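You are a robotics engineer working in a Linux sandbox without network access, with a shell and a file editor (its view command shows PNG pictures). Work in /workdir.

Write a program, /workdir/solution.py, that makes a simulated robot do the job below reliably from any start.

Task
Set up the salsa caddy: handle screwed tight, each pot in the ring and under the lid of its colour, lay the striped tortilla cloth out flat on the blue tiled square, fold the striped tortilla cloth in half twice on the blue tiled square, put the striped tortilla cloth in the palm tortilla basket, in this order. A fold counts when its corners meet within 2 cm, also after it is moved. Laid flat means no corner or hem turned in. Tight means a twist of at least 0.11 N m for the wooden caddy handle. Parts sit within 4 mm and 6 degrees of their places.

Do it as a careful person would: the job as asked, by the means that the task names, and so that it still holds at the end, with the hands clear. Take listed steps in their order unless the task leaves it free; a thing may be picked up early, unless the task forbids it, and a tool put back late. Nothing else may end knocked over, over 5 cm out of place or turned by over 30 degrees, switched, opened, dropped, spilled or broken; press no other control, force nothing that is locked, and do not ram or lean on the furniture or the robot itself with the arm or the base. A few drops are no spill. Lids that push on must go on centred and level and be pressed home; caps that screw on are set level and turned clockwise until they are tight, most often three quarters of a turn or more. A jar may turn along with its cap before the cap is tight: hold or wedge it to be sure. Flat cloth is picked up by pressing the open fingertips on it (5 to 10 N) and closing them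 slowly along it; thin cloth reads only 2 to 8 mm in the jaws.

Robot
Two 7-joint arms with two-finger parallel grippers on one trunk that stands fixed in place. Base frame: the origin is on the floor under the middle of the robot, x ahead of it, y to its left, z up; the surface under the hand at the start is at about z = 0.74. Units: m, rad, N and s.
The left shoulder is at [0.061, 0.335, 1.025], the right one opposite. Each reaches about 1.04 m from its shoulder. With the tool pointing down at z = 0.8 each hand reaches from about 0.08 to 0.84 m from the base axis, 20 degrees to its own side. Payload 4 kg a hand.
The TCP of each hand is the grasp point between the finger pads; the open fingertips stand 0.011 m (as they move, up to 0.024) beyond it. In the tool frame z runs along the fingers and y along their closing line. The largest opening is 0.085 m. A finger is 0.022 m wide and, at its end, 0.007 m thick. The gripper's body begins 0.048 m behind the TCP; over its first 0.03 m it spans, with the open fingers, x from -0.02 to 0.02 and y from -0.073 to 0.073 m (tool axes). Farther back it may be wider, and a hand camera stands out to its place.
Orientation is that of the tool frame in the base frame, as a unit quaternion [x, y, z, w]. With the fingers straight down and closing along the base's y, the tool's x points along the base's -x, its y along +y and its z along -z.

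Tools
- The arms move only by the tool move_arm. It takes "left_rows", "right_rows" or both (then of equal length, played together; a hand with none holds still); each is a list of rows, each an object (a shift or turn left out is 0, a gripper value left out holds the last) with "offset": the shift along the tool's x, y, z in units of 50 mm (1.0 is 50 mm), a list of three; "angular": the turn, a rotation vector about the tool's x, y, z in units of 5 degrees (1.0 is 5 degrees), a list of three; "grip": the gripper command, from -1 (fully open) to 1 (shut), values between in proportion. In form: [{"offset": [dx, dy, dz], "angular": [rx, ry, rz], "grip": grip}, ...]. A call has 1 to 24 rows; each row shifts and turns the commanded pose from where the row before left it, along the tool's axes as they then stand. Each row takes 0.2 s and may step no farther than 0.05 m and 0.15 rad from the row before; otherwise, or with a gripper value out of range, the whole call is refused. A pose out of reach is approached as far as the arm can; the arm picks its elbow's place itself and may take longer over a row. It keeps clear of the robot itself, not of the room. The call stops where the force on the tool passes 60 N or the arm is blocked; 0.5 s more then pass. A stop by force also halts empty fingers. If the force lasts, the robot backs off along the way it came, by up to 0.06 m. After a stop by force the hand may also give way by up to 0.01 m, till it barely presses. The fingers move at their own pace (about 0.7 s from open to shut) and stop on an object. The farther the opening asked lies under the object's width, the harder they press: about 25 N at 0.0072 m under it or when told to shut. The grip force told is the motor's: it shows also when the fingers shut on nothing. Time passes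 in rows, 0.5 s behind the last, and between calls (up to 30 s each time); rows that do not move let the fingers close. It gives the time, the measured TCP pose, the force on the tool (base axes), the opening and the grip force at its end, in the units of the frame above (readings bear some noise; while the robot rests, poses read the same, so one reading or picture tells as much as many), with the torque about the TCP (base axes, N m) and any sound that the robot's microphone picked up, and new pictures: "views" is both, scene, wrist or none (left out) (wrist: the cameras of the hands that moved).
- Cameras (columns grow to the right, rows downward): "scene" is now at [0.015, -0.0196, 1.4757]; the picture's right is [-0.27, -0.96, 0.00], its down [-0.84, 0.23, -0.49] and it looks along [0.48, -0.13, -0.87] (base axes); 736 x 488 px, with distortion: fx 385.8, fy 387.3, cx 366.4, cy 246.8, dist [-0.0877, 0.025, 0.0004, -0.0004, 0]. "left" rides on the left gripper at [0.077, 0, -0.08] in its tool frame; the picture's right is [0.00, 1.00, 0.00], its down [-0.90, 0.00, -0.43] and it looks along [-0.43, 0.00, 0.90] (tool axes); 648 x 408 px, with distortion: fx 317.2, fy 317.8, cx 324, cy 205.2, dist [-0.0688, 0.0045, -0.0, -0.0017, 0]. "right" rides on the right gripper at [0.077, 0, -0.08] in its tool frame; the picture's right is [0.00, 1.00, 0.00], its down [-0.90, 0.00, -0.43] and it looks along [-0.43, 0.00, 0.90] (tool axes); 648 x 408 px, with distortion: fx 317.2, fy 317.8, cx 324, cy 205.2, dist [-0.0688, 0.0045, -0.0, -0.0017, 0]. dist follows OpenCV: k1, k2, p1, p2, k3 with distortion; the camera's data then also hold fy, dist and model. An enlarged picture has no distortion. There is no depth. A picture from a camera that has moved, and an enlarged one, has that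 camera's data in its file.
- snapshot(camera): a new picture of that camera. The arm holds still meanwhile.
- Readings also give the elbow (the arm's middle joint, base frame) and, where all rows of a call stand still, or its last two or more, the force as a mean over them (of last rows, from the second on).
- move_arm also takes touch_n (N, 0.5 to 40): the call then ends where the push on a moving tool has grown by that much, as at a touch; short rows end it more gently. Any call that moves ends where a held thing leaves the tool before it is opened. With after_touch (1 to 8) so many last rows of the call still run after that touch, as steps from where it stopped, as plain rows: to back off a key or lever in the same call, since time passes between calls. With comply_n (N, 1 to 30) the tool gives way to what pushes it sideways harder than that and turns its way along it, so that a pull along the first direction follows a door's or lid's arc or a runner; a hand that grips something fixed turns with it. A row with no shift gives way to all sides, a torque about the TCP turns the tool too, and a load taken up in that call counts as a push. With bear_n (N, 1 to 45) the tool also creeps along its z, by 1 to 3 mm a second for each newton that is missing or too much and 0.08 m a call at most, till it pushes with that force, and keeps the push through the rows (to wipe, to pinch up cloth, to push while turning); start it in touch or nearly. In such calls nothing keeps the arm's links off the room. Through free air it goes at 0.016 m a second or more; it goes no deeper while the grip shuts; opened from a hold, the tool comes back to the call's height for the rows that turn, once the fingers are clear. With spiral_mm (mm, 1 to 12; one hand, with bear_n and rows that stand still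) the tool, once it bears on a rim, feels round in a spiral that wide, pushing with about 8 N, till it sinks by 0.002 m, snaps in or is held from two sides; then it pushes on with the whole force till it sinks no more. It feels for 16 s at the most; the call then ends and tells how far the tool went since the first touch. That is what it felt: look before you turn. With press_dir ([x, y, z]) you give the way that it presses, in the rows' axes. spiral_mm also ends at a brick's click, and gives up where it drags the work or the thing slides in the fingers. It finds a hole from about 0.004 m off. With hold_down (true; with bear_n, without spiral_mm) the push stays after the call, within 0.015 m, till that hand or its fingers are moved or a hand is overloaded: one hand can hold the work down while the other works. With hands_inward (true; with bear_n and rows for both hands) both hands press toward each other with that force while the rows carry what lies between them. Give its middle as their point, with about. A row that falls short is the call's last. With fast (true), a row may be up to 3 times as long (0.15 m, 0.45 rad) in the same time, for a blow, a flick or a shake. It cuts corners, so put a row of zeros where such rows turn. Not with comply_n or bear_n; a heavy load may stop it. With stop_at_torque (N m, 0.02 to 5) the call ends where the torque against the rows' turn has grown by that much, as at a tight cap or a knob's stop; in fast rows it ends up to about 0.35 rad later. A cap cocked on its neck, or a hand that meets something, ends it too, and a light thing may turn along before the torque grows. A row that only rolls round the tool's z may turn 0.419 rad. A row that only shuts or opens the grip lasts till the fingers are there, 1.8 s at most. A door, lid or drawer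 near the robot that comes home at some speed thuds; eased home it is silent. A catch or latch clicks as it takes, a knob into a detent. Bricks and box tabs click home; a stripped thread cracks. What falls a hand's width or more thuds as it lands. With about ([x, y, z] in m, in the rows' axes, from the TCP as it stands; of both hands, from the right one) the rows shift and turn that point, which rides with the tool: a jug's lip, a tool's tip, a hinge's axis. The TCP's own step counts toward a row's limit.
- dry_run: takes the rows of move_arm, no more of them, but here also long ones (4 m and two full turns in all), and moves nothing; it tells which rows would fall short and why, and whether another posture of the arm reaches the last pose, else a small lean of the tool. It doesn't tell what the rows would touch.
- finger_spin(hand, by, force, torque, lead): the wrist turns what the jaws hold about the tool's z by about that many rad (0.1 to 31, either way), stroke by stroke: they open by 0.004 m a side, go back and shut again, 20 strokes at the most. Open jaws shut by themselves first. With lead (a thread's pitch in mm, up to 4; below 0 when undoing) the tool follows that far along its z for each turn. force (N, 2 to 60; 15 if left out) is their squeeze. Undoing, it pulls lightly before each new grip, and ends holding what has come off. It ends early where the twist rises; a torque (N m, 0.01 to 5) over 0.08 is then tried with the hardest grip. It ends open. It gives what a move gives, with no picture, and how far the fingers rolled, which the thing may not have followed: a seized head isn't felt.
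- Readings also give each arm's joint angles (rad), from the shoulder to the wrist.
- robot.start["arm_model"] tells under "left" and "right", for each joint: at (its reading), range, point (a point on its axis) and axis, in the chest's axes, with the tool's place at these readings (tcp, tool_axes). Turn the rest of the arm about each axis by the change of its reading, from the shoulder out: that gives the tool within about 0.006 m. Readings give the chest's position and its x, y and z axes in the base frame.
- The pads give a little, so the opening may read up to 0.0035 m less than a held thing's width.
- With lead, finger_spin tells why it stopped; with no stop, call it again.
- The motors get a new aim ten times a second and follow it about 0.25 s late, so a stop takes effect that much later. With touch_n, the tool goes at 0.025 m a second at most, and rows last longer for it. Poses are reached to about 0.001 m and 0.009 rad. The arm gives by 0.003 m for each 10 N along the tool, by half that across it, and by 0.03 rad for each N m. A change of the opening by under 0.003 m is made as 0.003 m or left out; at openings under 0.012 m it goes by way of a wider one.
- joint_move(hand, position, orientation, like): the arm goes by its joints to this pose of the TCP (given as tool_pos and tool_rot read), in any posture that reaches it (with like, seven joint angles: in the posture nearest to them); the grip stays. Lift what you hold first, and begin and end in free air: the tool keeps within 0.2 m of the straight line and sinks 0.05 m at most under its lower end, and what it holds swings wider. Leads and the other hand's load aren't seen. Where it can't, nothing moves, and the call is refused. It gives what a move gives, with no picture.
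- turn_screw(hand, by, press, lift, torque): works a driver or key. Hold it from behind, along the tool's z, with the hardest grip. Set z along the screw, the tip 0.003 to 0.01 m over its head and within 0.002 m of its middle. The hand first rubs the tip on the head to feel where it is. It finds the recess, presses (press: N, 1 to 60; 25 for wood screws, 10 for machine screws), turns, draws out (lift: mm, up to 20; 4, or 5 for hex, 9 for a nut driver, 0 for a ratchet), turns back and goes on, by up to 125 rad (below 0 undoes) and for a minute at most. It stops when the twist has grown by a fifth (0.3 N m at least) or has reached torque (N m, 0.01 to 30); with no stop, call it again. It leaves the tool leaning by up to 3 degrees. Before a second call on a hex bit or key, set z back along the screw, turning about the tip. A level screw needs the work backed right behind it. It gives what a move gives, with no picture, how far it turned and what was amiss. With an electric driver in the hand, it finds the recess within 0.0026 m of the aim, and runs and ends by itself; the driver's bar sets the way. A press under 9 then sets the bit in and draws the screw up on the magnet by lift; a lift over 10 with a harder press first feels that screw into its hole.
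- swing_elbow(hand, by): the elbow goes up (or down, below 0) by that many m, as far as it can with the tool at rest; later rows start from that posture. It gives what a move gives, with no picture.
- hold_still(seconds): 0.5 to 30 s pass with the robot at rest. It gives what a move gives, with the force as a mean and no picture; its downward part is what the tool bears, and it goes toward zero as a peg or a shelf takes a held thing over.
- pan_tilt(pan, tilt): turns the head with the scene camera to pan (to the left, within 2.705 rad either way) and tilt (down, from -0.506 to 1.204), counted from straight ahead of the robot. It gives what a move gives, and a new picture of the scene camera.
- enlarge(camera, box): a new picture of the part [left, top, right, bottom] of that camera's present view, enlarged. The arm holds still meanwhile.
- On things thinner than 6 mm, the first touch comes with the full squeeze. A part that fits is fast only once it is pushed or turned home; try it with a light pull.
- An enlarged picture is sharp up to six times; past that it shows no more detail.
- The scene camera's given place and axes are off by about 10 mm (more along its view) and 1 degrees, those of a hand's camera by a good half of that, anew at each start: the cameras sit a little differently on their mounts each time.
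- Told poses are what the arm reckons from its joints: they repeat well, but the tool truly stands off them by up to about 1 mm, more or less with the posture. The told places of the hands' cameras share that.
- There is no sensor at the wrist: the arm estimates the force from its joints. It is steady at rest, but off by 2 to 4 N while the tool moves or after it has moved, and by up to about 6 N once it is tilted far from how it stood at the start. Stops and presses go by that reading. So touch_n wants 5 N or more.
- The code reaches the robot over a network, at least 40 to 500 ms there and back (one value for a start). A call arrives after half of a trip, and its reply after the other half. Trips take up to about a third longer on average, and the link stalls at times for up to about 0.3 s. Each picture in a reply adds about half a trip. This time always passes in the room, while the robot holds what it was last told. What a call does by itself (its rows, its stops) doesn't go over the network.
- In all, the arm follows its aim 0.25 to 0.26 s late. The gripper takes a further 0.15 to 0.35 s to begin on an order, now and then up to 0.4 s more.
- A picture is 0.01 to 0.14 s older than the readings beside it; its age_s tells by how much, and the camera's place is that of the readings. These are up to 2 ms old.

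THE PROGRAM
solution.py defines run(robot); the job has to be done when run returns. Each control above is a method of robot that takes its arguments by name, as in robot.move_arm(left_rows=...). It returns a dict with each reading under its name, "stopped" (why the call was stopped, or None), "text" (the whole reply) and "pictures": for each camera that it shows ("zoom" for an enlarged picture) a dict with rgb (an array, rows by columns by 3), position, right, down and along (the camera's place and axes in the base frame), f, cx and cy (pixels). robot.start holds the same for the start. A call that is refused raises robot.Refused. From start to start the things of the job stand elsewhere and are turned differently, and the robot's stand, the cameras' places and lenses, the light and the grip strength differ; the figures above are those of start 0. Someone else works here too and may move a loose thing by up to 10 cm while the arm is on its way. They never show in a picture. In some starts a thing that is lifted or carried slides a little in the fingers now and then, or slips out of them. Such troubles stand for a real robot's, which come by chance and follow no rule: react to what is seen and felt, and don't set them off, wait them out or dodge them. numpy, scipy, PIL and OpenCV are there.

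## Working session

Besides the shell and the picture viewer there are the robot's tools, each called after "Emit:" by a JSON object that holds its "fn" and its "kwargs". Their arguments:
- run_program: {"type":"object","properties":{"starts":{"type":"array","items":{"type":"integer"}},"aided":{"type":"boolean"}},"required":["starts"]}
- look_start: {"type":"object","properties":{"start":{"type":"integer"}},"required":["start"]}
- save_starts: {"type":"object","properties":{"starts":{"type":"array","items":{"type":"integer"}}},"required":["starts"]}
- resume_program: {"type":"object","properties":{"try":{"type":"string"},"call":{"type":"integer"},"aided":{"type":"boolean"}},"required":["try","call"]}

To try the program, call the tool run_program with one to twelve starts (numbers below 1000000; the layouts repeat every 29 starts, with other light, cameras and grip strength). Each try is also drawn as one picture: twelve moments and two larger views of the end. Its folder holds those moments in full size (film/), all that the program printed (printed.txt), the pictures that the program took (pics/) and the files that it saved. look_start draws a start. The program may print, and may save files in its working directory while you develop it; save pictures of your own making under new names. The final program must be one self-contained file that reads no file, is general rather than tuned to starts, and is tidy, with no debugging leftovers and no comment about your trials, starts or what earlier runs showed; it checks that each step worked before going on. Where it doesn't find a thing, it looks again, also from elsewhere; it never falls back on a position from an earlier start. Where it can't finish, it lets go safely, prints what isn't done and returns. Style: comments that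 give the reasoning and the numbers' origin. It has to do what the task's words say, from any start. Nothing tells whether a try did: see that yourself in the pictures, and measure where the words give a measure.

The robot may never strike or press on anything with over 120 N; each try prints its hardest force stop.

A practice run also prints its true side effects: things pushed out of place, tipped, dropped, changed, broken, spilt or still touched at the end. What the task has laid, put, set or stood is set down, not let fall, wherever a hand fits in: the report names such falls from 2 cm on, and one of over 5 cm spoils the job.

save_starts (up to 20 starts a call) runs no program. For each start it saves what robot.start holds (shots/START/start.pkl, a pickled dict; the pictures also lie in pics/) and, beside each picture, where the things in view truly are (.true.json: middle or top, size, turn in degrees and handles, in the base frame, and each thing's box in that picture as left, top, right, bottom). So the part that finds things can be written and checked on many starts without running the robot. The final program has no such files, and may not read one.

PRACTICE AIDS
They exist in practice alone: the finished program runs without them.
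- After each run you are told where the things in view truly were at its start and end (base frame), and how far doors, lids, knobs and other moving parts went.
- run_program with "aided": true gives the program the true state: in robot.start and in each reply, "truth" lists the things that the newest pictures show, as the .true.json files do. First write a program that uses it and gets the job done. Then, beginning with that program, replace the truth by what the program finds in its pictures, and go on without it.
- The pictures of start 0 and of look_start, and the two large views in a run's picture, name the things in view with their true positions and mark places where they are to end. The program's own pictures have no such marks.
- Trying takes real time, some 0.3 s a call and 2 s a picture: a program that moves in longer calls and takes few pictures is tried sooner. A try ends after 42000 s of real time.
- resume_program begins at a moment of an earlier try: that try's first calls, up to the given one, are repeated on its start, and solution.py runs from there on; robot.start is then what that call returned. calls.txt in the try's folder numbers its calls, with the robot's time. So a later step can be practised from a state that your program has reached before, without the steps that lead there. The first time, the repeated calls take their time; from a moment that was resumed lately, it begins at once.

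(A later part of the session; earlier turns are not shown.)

View /workdir/view/a.png

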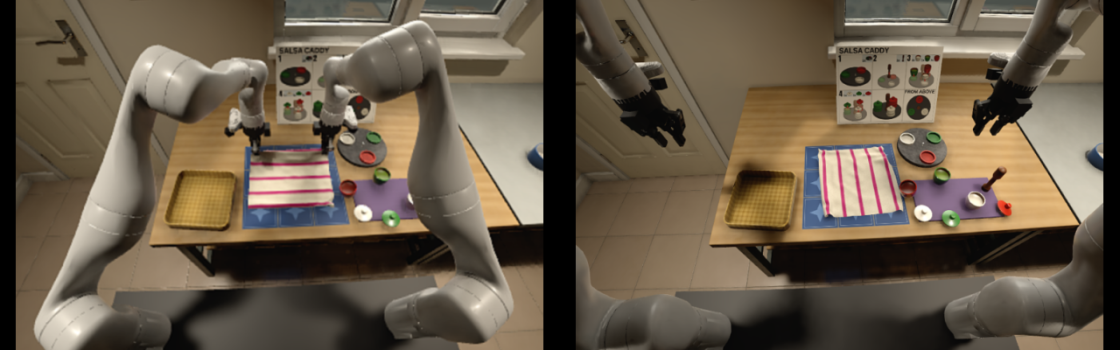

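```bash
cd /workdir/dev && wc -l src/*.py && cat src/60_cloth.py
```

```text
  145 src/00_head.py
  148 src/10_camera.py
  209 src/20_motion.py
  224 src/30_parts.py
  294 src/40_caddy.py
  199 src/50_sheet.py
  150 src/55_grip.py
  317 src/60_cloth.py
   32 src/90_main.py
 1718 total
# ---------------------------------------------------------------- the cloth's steps

# Ways of laying hanging cloth down, as (x from where its middle is to lie, height of the fingertips).
# They begin at a shallow slope, so that the lower hem is dragged into trailing, and go on at
# 45 degrees, at which the cloth neither slides nor piles up.
LAY_WHOLE = [(-0.17, 0.275), (-0.1, 0.23), (0.0, 0.13), (0.08, 0.05), (0.12, 0.02), (0.115, 0.004)]
LAY_HALF = [(-0.13, 0.175), (-0.12, 0.14), (-0.03, 0.09), (0.05, 0.017), (0.06, 0.008)]
# Into the basket the packet is drawn over the near rim, which keeps all four layers trailing.
LAY_IN_BASKET = [(-0.115, 0.2), (-0.115, 0.15), (-0.025, 0.095), (0.057, 0.022), (0.066, 0.013)]
SHAPES = [(CLOTH, CLOTH), (CLOTH, CLOTH / 2), (CLOTH / 2, CLOTH / 2)]       # after 0, 1 and 2 folds


class ClothJob:
    """Spreads the cloth on the square, folds it twice and puts it in the basket."""

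    def __init__(self, rig, square, caddy_centre):
        self.rig, self.square = rig, square
        self.caddy = [Block(Frame(caddy_centre), 2 * radius, radius, height)        # base with pots, knobs, handle
                      for radius, height in ((BASE_RADIUS, 0.065), (0.073, 0.085), (0.015, 0.143))]
        # The cloth has 0.027 m to spare on each side of the square; use them to keep off the caddy.
        crowding = square.local(caddy_centre)[1] + BASE_RADIUS + 0.04 + CLOTH / 2
        self.spot = Frame(square.world((0, np.clip(crowding, 0, 0.016))), square.yaw)
        self.basket = None

    @property
    def blocks(self):
        """What the hands must keep off: also all that stands 0.055 m or more behind the square."""
        return self.caddy + [self.basket, Block(Frame(self.square.world((0.53, 0)), self.square.yaw), 0.6, 0, 0.27)]

    # ---- looking

    def stand_back(self, back=0.0):
        rig = self.rig
        if min(rig.pos(hand)[2] for hand in HANDS) < TABLE + 0.19:
            rig.move(Leg({hand: within_reach(hand, *rig.raised(hand, 0.2)) for hand in HANDS}))
        rig.move(Leg({hand: reaching(hand, above((0.46 - back, 0.6 * self.square.centre[1] + (0.38 + back) * SIDE[hand]), 0.31), np.pi)
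                      for hand in HANDS}))
        for hand in HANDS:
            rig.unwind(hand)

    def views_of(self, xy):
        """Views of a place left of the square: the head's, then the left hand's from two sides."""
        yield self.rig.zoom(xy, 0.3)
        for shift in (0.0, 0.08):
            yield self.rig.look_from("left", xy + (shift, -shift), 0.45)

    def look_at_basket(self):
        near = self.square.world((-0.06, 0.32))
        for view in self.views_of(near):
            self.basket = find_basket(view, near)
            if self.basket:
                return
        raise Trouble("the basket was not seen")

    def look(self):
        """The cloth on and about the square, or None if it is not there."""
        self.stand_back()
        view = self.rig.zoom(self.square.world((0.02, 0.02)), 0.29)
        keep_look(view)
        try:
            return Sheet(view, Chart(self.square, (-0.21, 0.25), (-0.25, 0.3), 0.0015), self.caddy)
        except Trouble:
            return None

    def lies_with(self, sheet, folds):
        """Whether the cloth lies on the square in the shape that so many true folds give it. Layers
        that miss each other by the 2 cm allowed make a side 1 cm longer."""
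        return (sheet is not None and np.abs(sheet.sides - 2 * SHAPES[folds]).max() < 0.01
                and sheet.blunt.max() < 0.01 + 0.002 * folds and sheet.open > 0.96 / 2 ** folds
                and np.abs(self.square.local(sheet.edge)).max() < SQUARE / 2)

    def lies_in_basket(self):
        self.stand_back()
        view = self.rig.look_from("left", self.basket.frame.centre, 0.33)
        keep_look(view)
        try:
            sheet = Sheet(view, Chart(self.basket.frame, (-0.14, 0.14), (-0.14, 0.14), 0.0015), height=0.01)
        except Trouble:
            return False
        note_sheet(self, sheet)
        return np.abs(sheet.sides - CLOTH / 2).max() < 0.02 and self.basket.outside(sheet.edge).max() < 0.005

    # ---- spreading

    def trail(self, xy, yaw, opening=PINCH):
        """Hang the cloth up by one place and drag it down across the square, which draws a corner out behind."""
        rig, hand = self.rig, "left"
        rig.move(Leg({hand: tips_at(hand, xy, 0.17, yaw)}, opening=opening), Leg({hand: tips_at(hand, xy, 0.014, yaw)}, 0.12))
        if not pinch(rig, {hand: tips_at(hand, xy, 0, yaw)}):
            raise Trouble("the pinch got no cloth")
        rig.go(hand, tips_at(hand, xy + 0.1 * (self.spot.centre - xy), 0.32, yaw), 0.18)
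        self.drag_down(hand)

    def drag_down(self, hand):
        start, end = self.spot.world([(-0.15, -0.07), (0.12, 0.1)])
        yaw = np.pi - 0.6 * SIDE[hand]
        self.rig.move(Leg({hand: tips_at(hand, self.spot.world((0.03, 0.08)), 0.41, yaw)}, 0.18),
                      Leg({hand: tips_at(hand, start, 0.39, yaw)}, 0.12))
        check_hold(self.rig, [hand])
        self.rig.move(*(Leg({hand: tips_at(hand, start + share * (end - start), 0.39 - 0.38 * share, yaw)}, 0.15)
                        for share in (0.25, 0.5, 0.75, 1)))
        self.rig.move(Leg({hand: None}, opening=PINCH, rows=4), Leg({hand: tips_at(hand, end, 0.2, yaw)}, 0.15))

    def trail_by_any(self, grips, opening=PINCH):
        """Trail the cloth by the first of these (place, yaw) at which the left hand has room."""
        for xy, yaw in grips:
            for turn in sorted((yaw, yaw + np.pi), key=lambda angle: abs(wrist_turn("left", xy, angle))):
                if room("left", tips_at("left", xy, 0, turn), self.blocks) > 0.012 and abs(wrist_turn("left", xy, turn)) < 2.7:
                    return self.trail(xy, turn, opening)
        raise Trouble("there is no room for a hand at the cloth")

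    def fetch(self):
        """Bring the cloth to the square from wherever it lies."""
        chart = Chart(self.square, (-0.22, 0.45), (-0.3, 0.6), 0.002)
        for view in self.views_of(self.square.world((0.12, 0.33))):
            stripes = find_stripes(view, chart, 0.03)
            if stripes is not None:
                break
        else:
            raise Trouble("the cloth was not seen")
        # Seen from straight above, the heap's unknown height no longer shifts it.
        closer = find_stripes(self.rig.look_from("left", stripes.mean(axis=0), 0.33), chart, 0.03)
        stripes = stripes if closer is None else closer
        middle = stripes.mean(axis=0) + 0.015 * unit(self.square.centre - stripes.mean(axis=0))
        self.trail_by_any(((xy, np.pi) for xy in [middle] + sorted(stripes[::10], key=lambda xy: dist(xy, middle))), 0.05)

    def plan_spread(self, places, inward):
        """The pair that takes the cloth by two places, and the direction (+1: away from the robot)
        in which it is then laid: the held hem goes first, so that its tuck opens outward."""
        plans = []
        for left, right in (places, places[::-1]):
            start = station(left, right)
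            way = -np.sign(toward(start[2]) @ inward)
            if abs(start[2]) < 1.9:
                route = stations(self.spot, start[3], [(-0.18 * way, 0.3), (0.135 * way, 0.004)])
                plans.append((Pair(self.rig, self.blocks, [start] + route), way))
        return max(plans, key=lambda plan: plan[0].margin + 0.002 * plan[1])

    def spread(self, pair, way):
        """Hang the cloth up by two places, draw it taut between them and lay it down on the square."""
        rig, span = self.rig, pair.place[3]
        pair.come_down()
        if not pair.pinch(pair.place):
            pair.slide(pair.place, opening=(0.004, PINCH), rows=6)
            pair.leave()
            raise Trouble("a pinch got no cloth")
        hang = np.hypot(CLOTH, CLOTH - span)        # down to the farthest corner
        pair.lift(0.16, stations(self.spot, span, [(-0.04 * way, hang + 0.02)])[0])
        if span < CLOTH - 0.045:
            taut = pair.glide([altered(pair.place, CLOTH - 0.033)], 0.025, touch_n=4)
            span = dist(*(rig.pos(hand) + fingertips(0) * rig.rot(hand)[:, 2] for hand in HANDS)) - 0.01 * taut
            note("stretched", taut, span, [rig.opening(hand) for hand in HANDS])
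            check_hold(rig, HANDS)
            pair.glide([altered(pair.place, span)])
        *route, end = stations(self.spot, span, [(way * x, z) for x, z in [(-0.18, hang)] + LAY_WHOLE + [(0.135, 0.004)]])
        pair.glide(route)
        check_hold(rig, HANDS)
        # Opening on the table, and moving on meanwhile, draws the pinched ridge out flat.
        pair.slide(end, opening=(0.004, 0.03), rows=6)
        pair.leave()

    def plan_stretch(self, sheet, side):
        """The pair that presses on the outermost 8 mm at both ends of a hem, and the station at
        which it has that hem taut, and drawn out toward its place on the square."""
        first, second = sheet.corners[side], sheet.corners[(side + 1) % 4]
        hem = Frame(first, heading(second - first))
        local = hem.local(sheet.edge)
        reach = local[np.abs(local[:, 1]) < 0.016, 0]
        low, high = reach.min(), reach.max()
        places = hem.world([(low - 0.003, 0.012), (high + 0.003, 0.012)])
        shares = 0.003 + np.maximum([low, dist(first, second) - high], 0)       # the blunter end goes farther
        apart = np.clip(CLOTH + 0.006 - (high - low), 0.012, 0.045) * shares / shares.sum() * [-1, 1]
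        short = CLOTH / 2 - 0.012 - (places - self.spot.centre) @ toward(self.spot.yaw + (side + 1) * np.pi / 2)
        goals = places + np.outer(apart, hem.axes[0]) - np.outer(np.maximum(short, 0.002), hem.axes[1])
        routes = [[station(*places[::order]), station(*goals[::order])] for order in (1, -1)]
        return max(((Pair(self.rig, self.blocks, route), route[1]) for route in routes if abs(route[0][2]) < 1.9),
                   key=lambda plan: plan[0].margin)

    def stretch(self, sheet, done):
        """Stretch the shortest hem that is not yet `done`. That pulls out pleats, and the kinks that
        pinches leave near corners, which no hanging undoes. Returns whether there was one to stretch."""
        lack = CLOTH - np.linalg.norm(sheet.ends - np.roll(sheet.ends, -1, axis=0), axis=1)
        beyond = [np.max((self.spot.centre - sheet.ends) @ toward(self.spot.yaw + (side + 1) * np.pi / 2)) - CLOTH / 2
                  for side in range(4)]
        need = np.maximum(lack, np.subtract(beyond, 0.006))
        for side in np.argsort(-need):
            if need[side] > 0.009 and side not in done:        # a taut hem measures 0.005 short
                done.add(side)
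                pair, end = self.plan_stretch(sheet, side)
                note("act", "S%d:%d%s" % (side, need[side] * 1000, "" if pair.margin > 0.002 else "x"))
                if pair.margin > 0.002:
                    pair.come_down(0.005)
                    pair.slide(end, 9)
                    pair.leave()
                    return True
        return False

    def open_further(self, sheet, chance):
        """Spread the cloth by its best handhold, or trail it if it has none. `chance` blurs the
        marks, so that a choice which leads nowhere is not made for ever."""
        luck = np.random.default_rng(len(sheet.edge))
        holds = [(mark + chance * luck.normal(), places, inward) for mark, places, inward in sheet.handholds() if mark > 0.3]
        least = 0.42 + 2 * chance * luck.random()
        for mark, places, inward in sorted(holds, key=lambda hold: -hold[0])[:5]:
            if mark > least and dist(*places) > 0.075:
                pair, way = self.plan_spread(places, inward)
                note("hold", mark, self.square.local(places).tolist(), way, pair.margin)
                if pair.margin > 0.004:
                    return self.spread(pair, way)
        tips = sorted(sheet.tips, key=lambda tip: -tip.true - 4 * dist(tip.point, sheet.centre) + 2 * chance * luck.normal())
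        note("trail")
        return self.trail_by_any([(tip.point + 0.03 * tip.inward, heading(tip.inward) + np.pi / 2) for tip in tips]
                                 + [(sheet.centre, np.pi)])

    def flatten(self):
        best, idle, smoothed = 0, 0, 0
        for _ in range(ROUNDS):
            sheet = self.look()
            self.look_at_basket()
            note_sheet(self, sheet)
            if self.lies_with(sheet, 0):
                return sheet
            try:
                if sheet is None or np.abs(self.square.local(sheet.centre)).max() > SQUARE / 2:
                    self.fetch()
                elif sheet.open > 0.92 and sheet.blunt.max() < 0.014 and smoothed < 2:
                    smoothed += 1
                    note("smooth")
                    self.smooth(sheet)
                else:
                    best, idle = (sheet.open, 0) if sheet.open > best + 0.03 or idle > 4 else (best, idle + 1)
                    smoothed = 0
                    self.open_further(sheet, 0.03 + (0.1 * idle if sheet.open < 0.75 else 0.03 * idle))
            except Trouble as trouble:
                print(f"flatten: {trouble}")
                self.recover()
        raise Trouble("the cloth did not come to lie flat")

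    def recover(self):
        """After a slip or a stop: lay down what a hand still holds, and free both hands."""
        rig = self.rig
        holding = [hand for hand in HANDS if HELD < rig.opening(hand) < 0.011 and rig.pos(hand)[2] > TABLE + 0.07][:1]
        free = [hand for hand in HANDS if hand not in holding]
        rig.move(Leg(dict.fromkeys(free), opening=PINCH, rows=4))
        rig.move(Leg({hand: within_reach(hand, *rig.raised(hand, 0.3 if holding else 0.2)) for hand in HANDS}))
        apart = np.append(rig.pos("left")[:2] - rig.pos("right")[:2], 0)
        shift = unit(apart) * max(0.0, 0.28 - np.linalg.norm(apart)) / len(free)
        rig.move(Leg({hand: within_reach(hand, *rig.shifted(hand, SIDE[hand] * shift)) for hand in free}))
        for hand in free:
            rig.home(hand)
        for hand in holding:
            self.drag_down(hand)

    # ---- folding

    def carry_doubled(self, start, frame, path, shift=(0, 0)):
        """Pinch the cloth at a station, let it hang from there, and lay it down about the frame's middle."""
        route = stations(frame, start[3], path)
        pair = Pair(self.rig, self.blocks, [start, route[0], altered(route[-1], height=0.05)])
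        pair.come_down()
        caught = pair.pinch(start + [*shift, 0, 0, 0], 8)
        peek(self.rig)
        if caught:
            pair.lift(route[0][4], route[0])
            peek(self.rig)
            pair.glide(route[1:], 0.1)
            check_hold(self.rig, HANDS)
            self.rig.move(Leg(dict.fromkeys(HANDS), opening=0.022, rows=4))
        else:
            pair.slide(pair.place, opening=(0.004, PINCH), rows=6)
        pair.leave()

    def fold_first(self, sheet):
        """A pinch holds the cloth doubled, so a hem that is carried over comes down turned in.
        Instead the cloth is pinched on the line of the fold: its halves then hang side by side,
        and are laid down together."""
        far, near = sheet.corners[[0, 3]].mean(axis=0), sheet.corners[[1, 2]].mean(axis=0)
        inset = 0.02 * unit(near - far)
        self.carry_doubled(station(far + inset, near - inset), Frame(self.spot.world((0, 0.02)), self.spot.yaw - np.pi / 2),
                           LAY_HALF)

    def fold_second(self, sheet):
        """The left side is the open one, where both layers must be well in the pinch."""
        left, right = sheet.corners[[0, 1]].mean(axis=0), sheet.corners[[2, 3]].mean(axis=0)
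        across = unit(right - left)
        self.carry_doubled(station(left + 0.026 * across, right - 0.016 * across), self.spot, LAY_HALF)

    def put_away(self, sheet):
        """Take the packet by its last fold. The inner fingers stay in place while the outer ones
        push the fold up against them, so that the layers don't slide on each other."""
        self.look_at_basket()
        left, _, _, right = sheet.corners
        across = unit(left - right)
        start = station(left - 0.022 * across, right + 0.018 * across)
        start[:2] -= 0.003 * toward(start[2])
        self.carry_doubled(start, self.basket.frame, LAY_IN_BASKET, -0.017 * toward(start[2]))

    def do(self):
        """The three steps. A missed pinch leaves the cloth as it was, and is tried again."""
        try:
            sheet = self.flatten()
            for folds, step in enumerate((self.fold_first, self.fold_second, self.put_away)):
                if not self.lies_with(sheet, folds):
                    raise Trouble(f"the corners do not meet after fold {folds}")
                for _ in range(3):
                    step(sheet)
                    sheet = self.look()
                    note_sheet(self, sheet)
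                    if not self.lies_with(sheet, folds):
                        break
            if not self.lies_in_basket():
                raise Trouble("the cloth is not seen folded in the basket")
        except Trouble:
            self.recover()
            raise
```

```bash
cd /workdir/dev && cat src/55_grip.py && cat z9.py && cat z7.py && cat dbg.py
```

```text
# ---------------------------------------------------------------- holding the cloth

PINCH = 0.04                # opening from which flat cloth buckles up surely, in a ridge 2 cm high
HELD = 0.0009               # shut jaws read 0, or 0.0015 and more with cloth in them
# A hand as balls (x, y, z, radius) in its tool frame, measured in pictures: fingers and their
# links, the camera and its bracket, the box opposite to that, the body and the wrist.
HAND_SHAPE = np.array([(0, 0.02, 0.008, 0.014), (0, -0.02, 0.008, 0.014), (0, 0.035, -0.025, 0.018),
                       (0, -0.035, -0.025, 0.018), (0, 0.045, -0.06, 0.025), (0, -0.045, -0.06, 0.025),
                       (0.08, 0, -0.088, 0.024), (0.06, 0, -0.125, 0.025), (-0.042, 0, -0.085, 0.026),
                       (0, 0, -0.1, 0.045), (0, 0, -0.16, 0.05), (0, 0, -0.23, 0.06), (0, 0, -0.31, 0.07)])


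def hand_balls(pose):
    return np.column_stack([pose[0] + HAND_SHAPE[:, :3] @ pose[1].T, HAND_SHAPE[:, 3]])


def tips_at(hand, xy, height, yaw, lean=(0, 0, 0)):
    """The pose that has the fingertips at this place; on the table, level with each other if it can be."""
    arguments = hand, above(xy, height), pointing_down(yaw, lean), (0, 0, fingertips(PINCH / 2))
    pose = within_reach(*arguments, level_jaws=height < 0.03)
    return pose if pose[1][2, 2] < -np.cos(0.62) else within_reach(*arguments)


def room(hand, pose, blocks):
    """The hand's gap to the blocks. A lean that lifts a fingertip off the table counts as no room."""
    gap = min(block.clearance(hand_balls(pose)) for block in blocks)
    return min(gap, 0.2 - abs(pose[1][2, 1])) if pose[0][2] < TABLE + 0.04 else gap


def press(rig, hands, force=7):
    """Bear on the table with the fingertips; the push takes a second or two to build up."""
    for _ in range(5):
        rig.move(Leg(dict.fromkeys(hands), rows=4), bear_n=force)
        if min(rig.force(hand)[2] for hand in hands) > force - 2:
            return


def level_with(rig, poses):
    """The poses, at the height at which the hands now bear on the table."""
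    return {hand: (np.append(pos[:2], rig.pos(hand)[2]), rot) for hand, (pos, rot) in poses.items()}


def pinch(rig, goals, force=7):
    """Press on the cloth and close slowly along it, while the hands slide to their goals.
    Returns whether every hand has got some of it."""
    hands = list(goals)
    press(rig, hands, force)
    goals = level_with(rig, goals)
    for _ in range(3):
        width = max(rig.opening(hand) for hand in hands)
        try:
            rig.move(Leg(goals, opening=(width, 0), rows=width / 0.0041 + 0.1), Leg(dict.fromkeys(hands), rows=2),
                     bear_n=force)
            break
        except Slipped:     # a heap that gives way between the fingers is reported so too
            pass
    note("pinch", [rig.opening(hand) for hand in hands], [rig.state[hand + "_finger_force"] for hand in hands])
    return min(rig.opening(hand) for hand in hands) > HELD


def check_hold(rig, hands):
    if min(rig.opening(hand) for hand in hands) < HELD:
        raise Slipped("the cloth slipped out of the fingers")


def station(left, right, height=0.004):
    """Where two hands stand together: x and y of their middle, the direction that has the left hand
    on its left, their distance, and the height of their fingertips."""
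    return np.array([*(left + right) / 2, wrap(heading(left - right) - np.pi / 2), dist(left, right), height])


def altered(place, span=None, height=None):
    return np.array([*place[:3], place[3] if span is None else span, place[4] if height is None else height])


def stations(frame, span, path):
    """The stations of a path that is given as (x in the frame, height)."""
    return [np.array([*frame.world((x, 0)), frame.yaw, span, height]) for x, height in path]


class Pair:
    """Both hands moving as one, their jaws closing across the line between them. Each has its
    camera on the outside or (flipped) on the inside, as suits the stations on its `route` best."""

    def __init__(self, rig, blocks, route):
        self.rig, self.blocks, self.place = rig, blocks, route[0]
        options = []
        for self.flips in itertools.product((0, np.pi), repeat=2):
            gaps, poses = zip(*map(self.stand, route))
            turns = np.unwrap([[wrist_turn(hand, pos, yaw_and_lean(rot)[0]) for hand, (pos, rot) in both.items()]
                               for both in poses], axis=0)
            options.append((min(*gaps, 0.05 * (3.15 - np.abs(turns).max())) - 1e-4 * sum(self.flips), self.flips))
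        self.margin, self.flips = max(options)

    def stand(self, place):
        """The least gap and the hands' poses at a station. The hands lean about their closing
        lines, no more than keeps them 0.015 m off each other and off what stands about."""
        frame, leans = Frame(place[:2], place[2]), np.arange(-0.35, 0.36, 0.05)
        yaws = place[2] + np.add(self.flips, (-np.pi / 2, np.pi / 2))
        poses = [[tips_at(hand, frame.world((0, SIDE[hand] * place[3] / 2)), place[4], yaw, lean * pointing_down(yaw)[:, 1])
                  for lean in leans] for hand, yaw in zip(HANDS, yaws)]
        left, right = (np.array([hand_balls(pose) for pose in side]) for side in poses)
        left, right = left[:, None, :, None], right[None, :, None, :]
        between = (np.linalg.norm(left[..., :3] - right[..., :3], axis=-1) - left[..., 3] - right[..., 3]).min(axis=(2, 3))
        free = np.minimum.outer(*([room(hand, pose, self.blocks) for pose in side] for hand, side in zip(HANDS, poses)))
        gaps = np.minimum(np.minimum(between, free), 0.015) - 0.01 * np.add.outer(leans ** 2, leans ** 2)
        best = np.unravel_index(np.argmax(gaps), gaps.shape)
        return gaps[best], {hand: side[number] for hand, side, number in zip(HANDS, poses, best)}

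    def glide(self, route, speed=0.13, opening=None, **options):
        legs = []
        for place in route:
            steps = np.linspace(self.place, place, 2 + int(abs(place[2] - self.place[2]) / 0.24))[1:]
            legs += [Leg(self.stand(step)[1], speed if self.place[4] > 0.055 else speed / 2, opening) for step in steps]
            self.place = place
        return self.rig.move(*legs, **options)

    def come_down(self, opening=PINCH):
        """The hands turn while they are well apart, and above the caddy's handle (0.142 m)."""
        note("pair", self.place, self.flips, self.margin)
        if self.margin < 0:
            raise Trouble("there is no room for the hands at the cloth")
        self.glide([altered(self.place, max(self.place[3], 0.26), 0.19), altered(self.place, height=0.16), self.place],
                   0.2, opening)

    def lift(self, height, then):
        self.glide([altered(self.place, height=height), then])
        self.rig.move(Leg(dict.fromkeys(HANDS), rows=3))        # lets the cloth stop swinging
        note("lifted", [self.rig.opening(hand) for hand in HANDS])
        check_hold(self.rig, HANDS)

    def pinch(self, place, force=7):
        self.place = place
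        return pinch(self.rig, self.stand(place)[1], force)

    def slide(self, place, force=6, **jaws):
        """Move with the fingertips pressed on: they grip the cloth better than the table does."""
        press(self.rig, HANDS, force)
        self.place = place
        self.rig.move(Leg(level_with(self.rig, self.stand(place)[1]), 0.04, **jaws), bear_n=force)

    def leave(self):
        for place in (altered(self.place, height=0.04), altered(self.place, height=0.16),
                      altered(self.place, max(self.place[3], 0.26), 0.2)):
            try:
                self.glide([place], 0.2)
            except Slipped:     # open fingers that come off the cloth can be reported so too
                self.glide([place], 0.2)


def tips4(c,s): return [s.farthest(unit(k-s.centre)).point for k in s.corners]
def relay(c,s,side,deep,back,opening=.04,inset=.018):
    T=tips4(c,s); a,b={'far':(T[0],T[3]),'left':(T[1],T[0]),'right':(T[3],T[2])}[side]
    st=station(a,b); st[:2]-=deep*toward(st[2]); st[3]-=2*inset; span=st[3]
    x=CLOTH/2-deep-opening/2-.01
    route=stations(c.spot,span,[(-.04,.33),(-.19,.29),(-.18,x+.17),(-.09,x+.13),(x-.03,.055),(x,.025),(x-back,.004)])
    pair=Pair(c.rig,c.blocks,[st,route[1],route[-1]])
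    pair.come_down(opening); pair.pinch(st)
    pair.lift(.16,route[0]); pair.glide(route[1:-1]); c.rig.call('enlarge',camera='left',box=[124,140,524,408]); pair.glide(route[-1:]); c.rig.call('enlarge',camera='left',box=[124,140,524,408])
    end=stations(c.spot,CLOTH-2*inset+.008,[(CLOTH/2-deep+.003,.004)])[0]
    pair.slide(end,8,opening=(.004,opening),rows=8); pair.leave()
def run(robot):
    rig,sq=resumed(robot)
    try:
        c=ClothJob(rig,sq,np.array(TRUTH['stone caddy base']['centre'][:2]))
        s=c.look(); note_sheet(c,s); c.look_at_basket()
        for side,deep,back in (('right',.03,.012),('right',.038,.02),('right',.03,.0)):
            relay(c,s,side,deep,back); s=c.look(); note_sheet(c,s)
    except Exception: log(_tb.format_exc())
def run(robot):
    rig=Rig(robot)
    try:
        sq=persist(find_workplace,rig); keep('cal',(sq.centre,sq.yaw,rig.mounts,TRUTH))
        c=ClothJob(rig,sq,np.array(TRUTH['stone caddy base']['centre'][:2]))
        c.do(); log('NOTE DONE')
    except Exception: log(_tb.format_exc())
    o=own(); log('END',TRUTH['striped tortilla cloth'],np.linalg.norm(o[:,None]-o,axis=2).max())
# ---- debug wrapper (development only)
import time as _time, pickle as _pickle, builtins as _b, traceback as _tb
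np.set_printoptions(precision=4,suppress=True,linewidth=200)
TRUTH={}
def log(*a):
    with open('out.txt','a') as f: _b.print(*a,file=f)
_call=Rig.call
_n=[0]; _t0=_time.time()
def _note(r,name,args):
    for x in r.get('truth') or []: TRUTH[x['name']]=x
    with open('log.pkl','ab') as f:
        _pickle.dump((_n[0],name,{k:v for k,v in r.items() if k!='pictures'}),f)
def _dcall(self,control,**k):
    t=_time.time()
    try: r=_call(self,control,**k)
    except Trouble as e:
        log('   REFUSED',control,e); raise
    _n[0]+=1
    _note(r,control,k)
    if 'left_tool_pos' in r and control not in('snapshot','enlarge'):
        hs=[h for h in HANDS if h+'_rows' in k or k.get('hand')==h]
        extra=[l for l in r['text'].split('\n') if not l.startswith(('left_','right_','chest','head','clock','truth','stopped','left joints allow','right joints allow'))]
        opts={a:b for a,b in k.items() if not a.endswith('_rows') and a not in('position','orientation','like')}
        log(f"  #{_n[0]} {control} t={r['clock']} real={_time.time()-_t0:.0f}",opts or '',*[f"{h[0]}[{len(k.get(h+'_rows',()))}] p={r[h+'_tool_pos']} F={r[h+'_ft_force']} Mz={r[h+'_moment'][2]} o={r[h+'_opening']} g={r[h+'_finger_force']} q7={r[h+'_joint angles'][6]} e={r[h+'_elbow']}" for h in hs],r['stopped'] or '',extra or '')
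    else: log(f"  #{_n[0]} {control}",k.get('camera',''))
    return r
Rig.call=_dcall
_init=Rig.__init__
def _dinit(self,robot):
    _init(self,robot); _note(robot.start,'start',{})
Rig.__init__=_dinit
def keep(name,obj): _pickle.dump(obj,open(name+'.pkl','wb'))
NAME={'red pot':'red salsa pot','green pot':'green salsa pot','white pot':'white cream pot','red lid':'red pot lid','green lid':'green pot lid','white lid':'white pot lid','brown handle':'wooden caddy handle'}
HALF={'pot':.021,'lid':.015,'handle':.062}
def perr(p):
    t=TRUTH.get(NAME.get(str(p)))
    s=f"{p} s{p.support:.2f} t{np.degrees(p.tilt):.0f}"
    return s+(f"/{t['tilt']} e{((p.at(HALF[p.kind])-t['centre'])*1e3).round(1)}" if t else f" {p.foot}")
def note(tag,*a):
    log('NOTE',tag,*[perr(x) if isinstance(x,Part) and tag!='seat' else (round(float(x),4) if isinstance(x,(float,np.floating)) else x) for x in a])
def print(*a): log('PRINT',*a)
_lay=Layout.__init__
def _dlay(self,*a):
    _lay(self,*a); t=TRUTH.get('stone caddy base')
    log('NOTE layout stud',((self.stud-t['centre'])[:2]*1e3).round(1) if t else self.stud,' | '.join(perr(t) if t.kind!='ring' else '%.2f'%t.support for t in self.tops.values()),'H %.2f'%self.handle.support,'loose',*['%s%s%.2f'%(p.colour[0],p.kind[0],p.support) for p in self.loose.values()])
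Layout.__init__=_dlay
ROUNDS=13; _k=[0]; PEEK=False
def own(): return np.array(TRUTH['striped tortilla cloth']['own_corners'])
def keep_look(view):
    _k[0]+=1; keep('look%02d'%_k[0],('' if view.camera=='scene' else '*',view.picture,TRUTH.get('striped tortilla cloth')))
def note_sheet(job,s):
    t=TRUTH.get('striped tortilla cloth')
    log('NOTE look',_k[0],'open %.2f sides %s blunt %s'%(s.open,(s.sides*1e3).round(),(s.blunt*1e3).round()) if s else None,*((t['lies_open'],(np.c_[job.square.local(own()),own()[:,2]-TABLE]*1000).round().astype(int).tolist()) if t else ()))
def peek(rig):
    if PEEK: [rig.snap(h) for h in HANDS]
```

```bash
cd /workdir/dev && cat src/50_sheet.py && cat src/90_main.py && cat resumed.py | cut -c1-300 && cat res.py && cat y3.py
```

```text
# ---------------------------------------------------------------- seeing the cloth

CLOTH = 0.295               # side of the cloth, measured as it lies flat
BASKET = 0.21               # outer side of the basket, whose corners are rounded by 0.03
BASKET_HEIGHT = 0.04


def fabric(rgb):
    """Masks of what has the cloth's colours, and of its magenta stripes alone. Ratios of the
    colours are used, since shadows leave them much as they are."""
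    red, green, blue = np.log(np.moveaxis(cv2.GaussianBlur(rgb, (0, 0), 0.8), -1, 0) + 0.02)
    warmth, pink = red - blue, (red + blue) / 2 - green     # warmth: tiles under -0.2, cloth 0.15, wood 0.58
    striped = (pink > 0.08) & (warmth > 0.12) & (blue > green - 0.05) & (blue - green > 0.6 * pink - 0.15)
    return striped | ((warmth > -0.06) & (warmth < 0.35) & (np.abs(pink) < 0.1)), striped & (pink > 0.35)


def ramp(value, bad, good):
    """A mark that goes from 0 at `bad` to 1 at `good`."""
    return np.clip((value - bad) / (good - bad), 0, 1)


class Block:
    """Something that stands on the table: a square with rounded corners, or a cylinder.
    Of a hollow one only the wall is in the way."""

    def __init__(self, frame, width, radius, height, hollow=False):
        self.frame, self.radius, self.height, self.hollow = frame, radius, height, hollow
        self.straight = width / 2 - radius

    def outside(self, points):
        """How far points lie outside its outline; below 0 within."""
        past = np.abs(self.frame.local(points)) - self.straight
        return np.linalg.norm(np.maximum(past, 0), axis=-1) + np.minimum(past.max(axis=-1), 0) - self.radius

    def clearance(self, balls):
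        """The least gap to any of the balls (x, y, z, radius)."""
        beside = np.abs(self.outside(balls)) if self.hollow else np.maximum(self.outside(balls), 0)
        return np.min(np.hypot(beside, np.maximum(balls[:, 2] - TABLE - self.height, 0)) - balls[:, 3])

    def silhouette(self, view, chart, height):
        """1 where it covers a chart that is drawn at that height."""
        rim = self.frame.world(np.sign(OUTWARD) * self.straight + OUTWARD * self.radius)
        rays = np.concatenate([above(rim, 0.005), above(rim, self.height)]) - view.pos
        points = view.pos + rays * (TABLE + height - view.pos[2]) / rays[:, 2:]
        hull = cv2.convexHull(np.int32(chart.index(points)[:, ::-1] * 16))
        return cv2.fillConvexPoly(np.zeros(chart.xy.shape[:2], np.float32), hull, 1, shift=4)


def basket_at(frame):
    return Block(frame, BASKET, 0.03, BASKET_HEIGHT, hollow=True)


def find_basket(view, near):
    """The basket within 0.13 m of `near`: its opening, as a step up in yellow, is matched at every turn."""
    chart, small = (Chart(Frame(near), (-half, half), (-half, half), 0.002) for half in (0.289, 0.159))
    red, green, blue = np.log(np.moveaxis(cv2.GaussianBlur(view.draw(chart, BASKET_HEIGHT)[0], (0, 0), 1), -1, 0) + 0.01)
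    yellow = np.clip(2 * green - red - blue, 0.12, 0.45)        # wood 0.1 to 0.25, the weave 0.3 and more
    found = []
    for yaw in np.radians(np.arange(-44, 46, 2)):
        basket = basket_at(Frame(near, yaw))
        # The outer walls count for neither side, since they take on the colour of what they face.
        within, around = (area * (1 - cv2.GaussianBlur(area, (0, 0), 4)) for area in
                          (np.float32(basket.outside(small.xy) < -0.004), 1 - basket.silhouette(view, small, BASKET_HEIGHT)))
        _, best, _, place = cv2.minMaxLoc(cv2.matchTemplate(yellow, within / within.sum() - around / around.sum(), cv2.TM_CCORR))
        found.append((best, Frame(chart.point(place[::-1]) - small.origin, yaw)))
    contrast, frame = max(found, key=lambda entry: entry[0])
    note("basket", contrast, frame.centre, frame.yaw)
    return basket_at(frame) if contrast > 0.08 else None


def find_stripes(view, chart, height):
    """Points of the largest cluster of the cloth's stripes. Nothing else in the room is magenta,
    whereas the floor beyond the table's edge has much the cloth's hue."""
    rgb, seen = view.draw(chart, height)
    stripes = opened(fabric(rgb)[1] & seen, 1)
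    points = chart.xy[stripes & main_blob(grown(stripes, round(0.04 / chart.cell)), stripes)]
    return points if len(points) * chart.cell ** 2 > 3e-4 else None


class Tip:
    """A corner of the cloth's outline, with the directions of the two edges that leave it."""

    def __init__(self, sheet, index):
        self.index, self.point = index, sheet.along(index)
        self.edges = unit([sheet.along(index + 45 * way) - sheet.along(index + 6 * way) for way in (1, -1)])
        self.inward = unit(self.edges.sum(axis=0))
        self.angle = np.arccos(np.clip(self.edges[0] @ self.edges[1], -1, 1))
        # A true corner of the cloth is square, and has one stripe, which runs along one of its edges.
        # That stripe is 11 mm wide, and begins 18 mm from one hem and 30 mm from the opposite one.
        steps = np.arange(0.006, 0.056, 0.002)
        patch = self.point + steps[:, None, None] * self.edges[0] + steps[:, None] * self.edges[1]
        stripes = sheet.chart.read(sheet.stripes, patch)
        band = (steps > 0.013) & (steps < 0.047)
        match = max(ndimage.maximum_filter1d(side[band], 5, axis=0).mean(axis=1).max() - 4 * side[~band].mean()
                    for side in (stripes, stripes.T))
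        self.true = ramp(match, 0.4, 0.9) * ramp(abs(self.angle - np.pi / 2), 0.65, 0.25)


class Sheet:
    """The cloth as one view shows it on a chart. What the `hidden` blocks cover is left out,
    since the caddy's stone and its white pot have the cloth's hue."""

    def __init__(self, view, chart, hidden=(), height=0.003):
        self.chart = chart
        self.rgb, self.seen = view.draw(chart, height)
        for block in hidden:
            self.seen &= block.silhouette(view, chart, height) == 0
        mask, stripes = fabric(self.rgb)
        mask = main_blob(opened(closed(mask & self.seen, 1), round(0.004 / chart.cell)), stripes)
        self.mask = ndimage.binary_fill_holes(mask)
        self.stripes = stripes & self.mask
        if self.stripes.sum() * chart.cell ** 2 < 2e-4:
            raise Trouble("the cloth was not seen")
        self.open = self.mask.sum() * (chart.cell / CLOTH) ** 2     # the share of it that lies open
        self.centre = chart.xy[self.mask].mean(axis=0)
        self.depth = ndimage.distance_transform_edt(self.mask) * chart.cell
        edge = ndimage.gaussian_filter1d(chart.point(outline(self.mask)), 1.5, axis=0, mode="wrap")
        length = np.concatenate([[0], np.cumsum(np.linalg.norm(np.diff(edge, axis=0), axis=1))])
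        self.edge = np.stack([np.interp(np.arange(0, length[-1], 0.001), length, values) for values in edge.T], axis=1)

    def along(self, millimetres):
        """Points of the outline, which runs anticlockwise."""
        return self.edge[millimetres % len(self.edge)]

    def farthest(self, direction):
        return Tip(self, np.argmax(self.edge @ direction))

    def tips(self):
        ahead, behind = (np.roll(self.edge, shift, axis=0) - self.edge for shift in (-25, 25))
        angle = np.angle((behind @ [1, 1j]) / (ahead @ [1, 1j])) % (2 * np.pi)
        sharpest = (angle == ndimage.minimum_filter1d(angle, 45, mode="wrap")) & (angle < 2.65)
        return [Tip(self, index) for index in np.flatnonzero(sharpest)]

    def hem(self):
        """How much each point of the outline looks like a hem: stripes run along a hem or square
        to it, while a chance fold cuts them at any angle. Angles times four make the two alike."""
        down, across = np.gradient(cv2.GaussianBlur(np.float32(self.stripes), (0, 0), 1.5))
        slope = (down + 1j * across) * np.exp(1j * self.chart.frame.yaw) * (self.depth > 0.006)
        grain, weight = (ndimage.gaussian_filter(layer, 0.015 / self.chart.cell)
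                         for layer in (slope ** 4, np.abs(slope) ** 4))
        grain /= weight + 1e-7
        tangent = unit(np.roll(self.edge, -12, axis=0) - np.roll(self.edge, 12, axis=0)) @ [1, 1j]
        rows, cols = np.round(self.chart.index(self.edge)).astype(int).T
        return np.real(grain[rows, cols] / tangent ** 4)

    def corners(self):
        """Where straight lines fitted to four sides meet: far left, near left, near right, far right."""
        frame, size = bounding_box(self.edge, self.chart.frame.yaw)
        local = frame.local(self.edge)
        side = np.argmin(np.hstack([size / 2 - local, size / 2 + local]), axis=1)
        lines = []
        for number in range(4):
            dx, dy, x, y = cv2.fitLine(np.float32(self.edge[side == number] * 1000), cv2.DIST_L1, 0, 0.01, 0.001)[:, 0]
            lines.append(np.cross([x / 1000, y / 1000, 1], [dx, dy, 0]))
        meets = np.cross(lines, np.roll(lines, -1, axis=0))
        return meets[:, :2] / (meets[:, 2:] + 1e-9)

    @property
    def sides(self):
        """Lengths of the left, near, right and far side."""
        return np.linalg.norm(self.corners - np.roll(self.corners, -1, axis=0), axis=1)

    def ends(self):
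        """The points of the outline that lie nearest to the corners."""
        return self.edge[np.linalg.norm(self.corners[:, None] - self.edge, axis=-1).argmin(axis=1)]

    @property
    def blunt(self):
        """How far the outline stays short of each corner: 0.004 at a whole one, more at one turned in."""
        return np.linalg.norm(self.corners - self.ends, axis=1)

    def handholds(self):
        """Pairs of places to hang the cloth up by, each with a mark and the direction in which the
        rest of the cloth lies. Best is a whole hem with its two corners. Hung by part of a hem, the
        cloth comes down with the next hem in the open, and two corners are neighbours two times in three."""
        for first, second in itertools.permutations(self.tips, 2):
            length = (second.index - first.index) % len(self.edge)
            chord = dist(first.point, second.point)
            if not 0.115 < chord < 1.1 * CLOTH:
                continue
            hem = ramp(np.roll(self.hem, -first.index)[12:length - 12].mean(), 0.0, 0.75)
            hem *= ramp(chord * 1000 / length, 0.8, 0.94)
            mark = hem * min(chord / CLOTH, 1) + 0.25 * (first.true + second.true)
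            along = unit(second.point - first.point)
            inward = toward(heading(along) + np.pi / 2)
            places = []
            for tip, way in ((first, 1), (second, -1)):
                if hem < 0.3 or tip.true > 0.5:
                    places.append(tip.point + 0.023 * tip.inward)
                else:       # where a hem ends in a fold, a second layer lies under its last part
                    back = round(np.interp(tip.angle, (1.7, 2.1), (18, 28)))
                    places.append(self.along(tip.index + way * back) + 0.016 * inward)
            yield mark, places, inward if hem > 0.3 else self.centre - np.mean(places, axis=0)


# ---------------------------------------------------------------- the job

def find_workplace(rig):
    """Find the tiled square with the head, then use its stars to calibrate all three cameras."""
    for hand in HANDS:
        rig.home(hand)
    for aim in ((0.5, 0.0), (0.5, 0.25), (0.5, -0.25), (0.8, 0.0)):
        square = find_square(rig.turn_head(np.array(aim)))
        if square:
            break
    else:
        raise Trouble("the blue tiled square was not seen")
    rig.turn_head(square.world((0, 0.05)))
    views = [rig.zoom(square.centre, 0.25)]
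    for hand in HANDS:
        views += [rig.look_from(hand, square.world((x, y * SIDE[hand])), height, np.pi + turn * SIDE[hand])
                  for x, y, height, turn in ((0, 0.03, 0.4, 1.57), (0, 0.15, 0.36, 0), (0.04, 0, 0.3, 0),
                                             (0, -0.15, 0.36, 0), (0, 0, 0.4, -1.57))]
        rig.home(hand)
    square, rig.mounts = calibrate(views, square)
    return square


def persist(step, *arguments, tries=4):
    """Run a step, which looks anew each time, until it works."""
    for left in range(tries - 1, -1, -1):
        try:
            return step(*arguments)
        except Trouble as trouble:
            print(f"{step.__name__}: {trouble}")
            if not left:
                raise
def resumed(robot):
    rig=Rig(robot); square=Frame([0.5147676313729014, -0.07078484164849141],-0.0006844407733869495); rig.mounts={k:np.array(v) for k,v in {'scene': [-0.00682137328454267, -0.0046528386031769045, 0.00859839200881593, -0.005524107079497905, -0.0019193233221146619, -0.0020989003743426063, -8.9163544782
    keep('cal',(square.centre,square.yaw,rig.mounts,TRUTH)); rig.turn_head(square.world((0,0.05)))
    return rig,square
"""python3 res.py RUN : writes resumed.py with that run's calibration"""
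import sys,pickle,glob,numpy as np
run='/workdir/runs/'+sys.argv[1]
c,y,m,T=pickle.load(open(run+'/cal.pkl','rb'))
open('/workdir/dev/resumed.py','w').write(f'''def resumed(robot):
    rig=Rig(robot); square=Frame({c.tolist()},{y}); rig.mounts={{k:np.array(v) for k,v in { {k:v.tolist() for k,v in m.items()} }.items()}}
    keep('cal',(square.centre,square.yaw,rig.mounts,TRUTH)); rig.turn_head(square.world((0,0.05)))
    return rig,square
''')
def run(robot):
    rig=Rig(robot)
    try:
        square=persist(find_workplace,rig); keep('cal',(square.centre,square.yaw,rig.mounts,TRUTH)); log('NOTE square',(square.centre-TRUTH['blue tiled square']['top'][:2])*1e3,square.yaw)
        caddy=Caddy(rig,square)
        persist(caddy.mount_handle)
        for kind in ('pot','lid'):
            for colour in COLOURS: persist(caddy.place,kind,colour,tries=3)
    except Exception: log(_tb.format_exc())
    for n in ['stone caddy base',*NAME.values()]: log('END',n,TRUTH[n]['centre'],TRUTH[n]['tilt'],TRUTH[n]['foot_top_z'])
```

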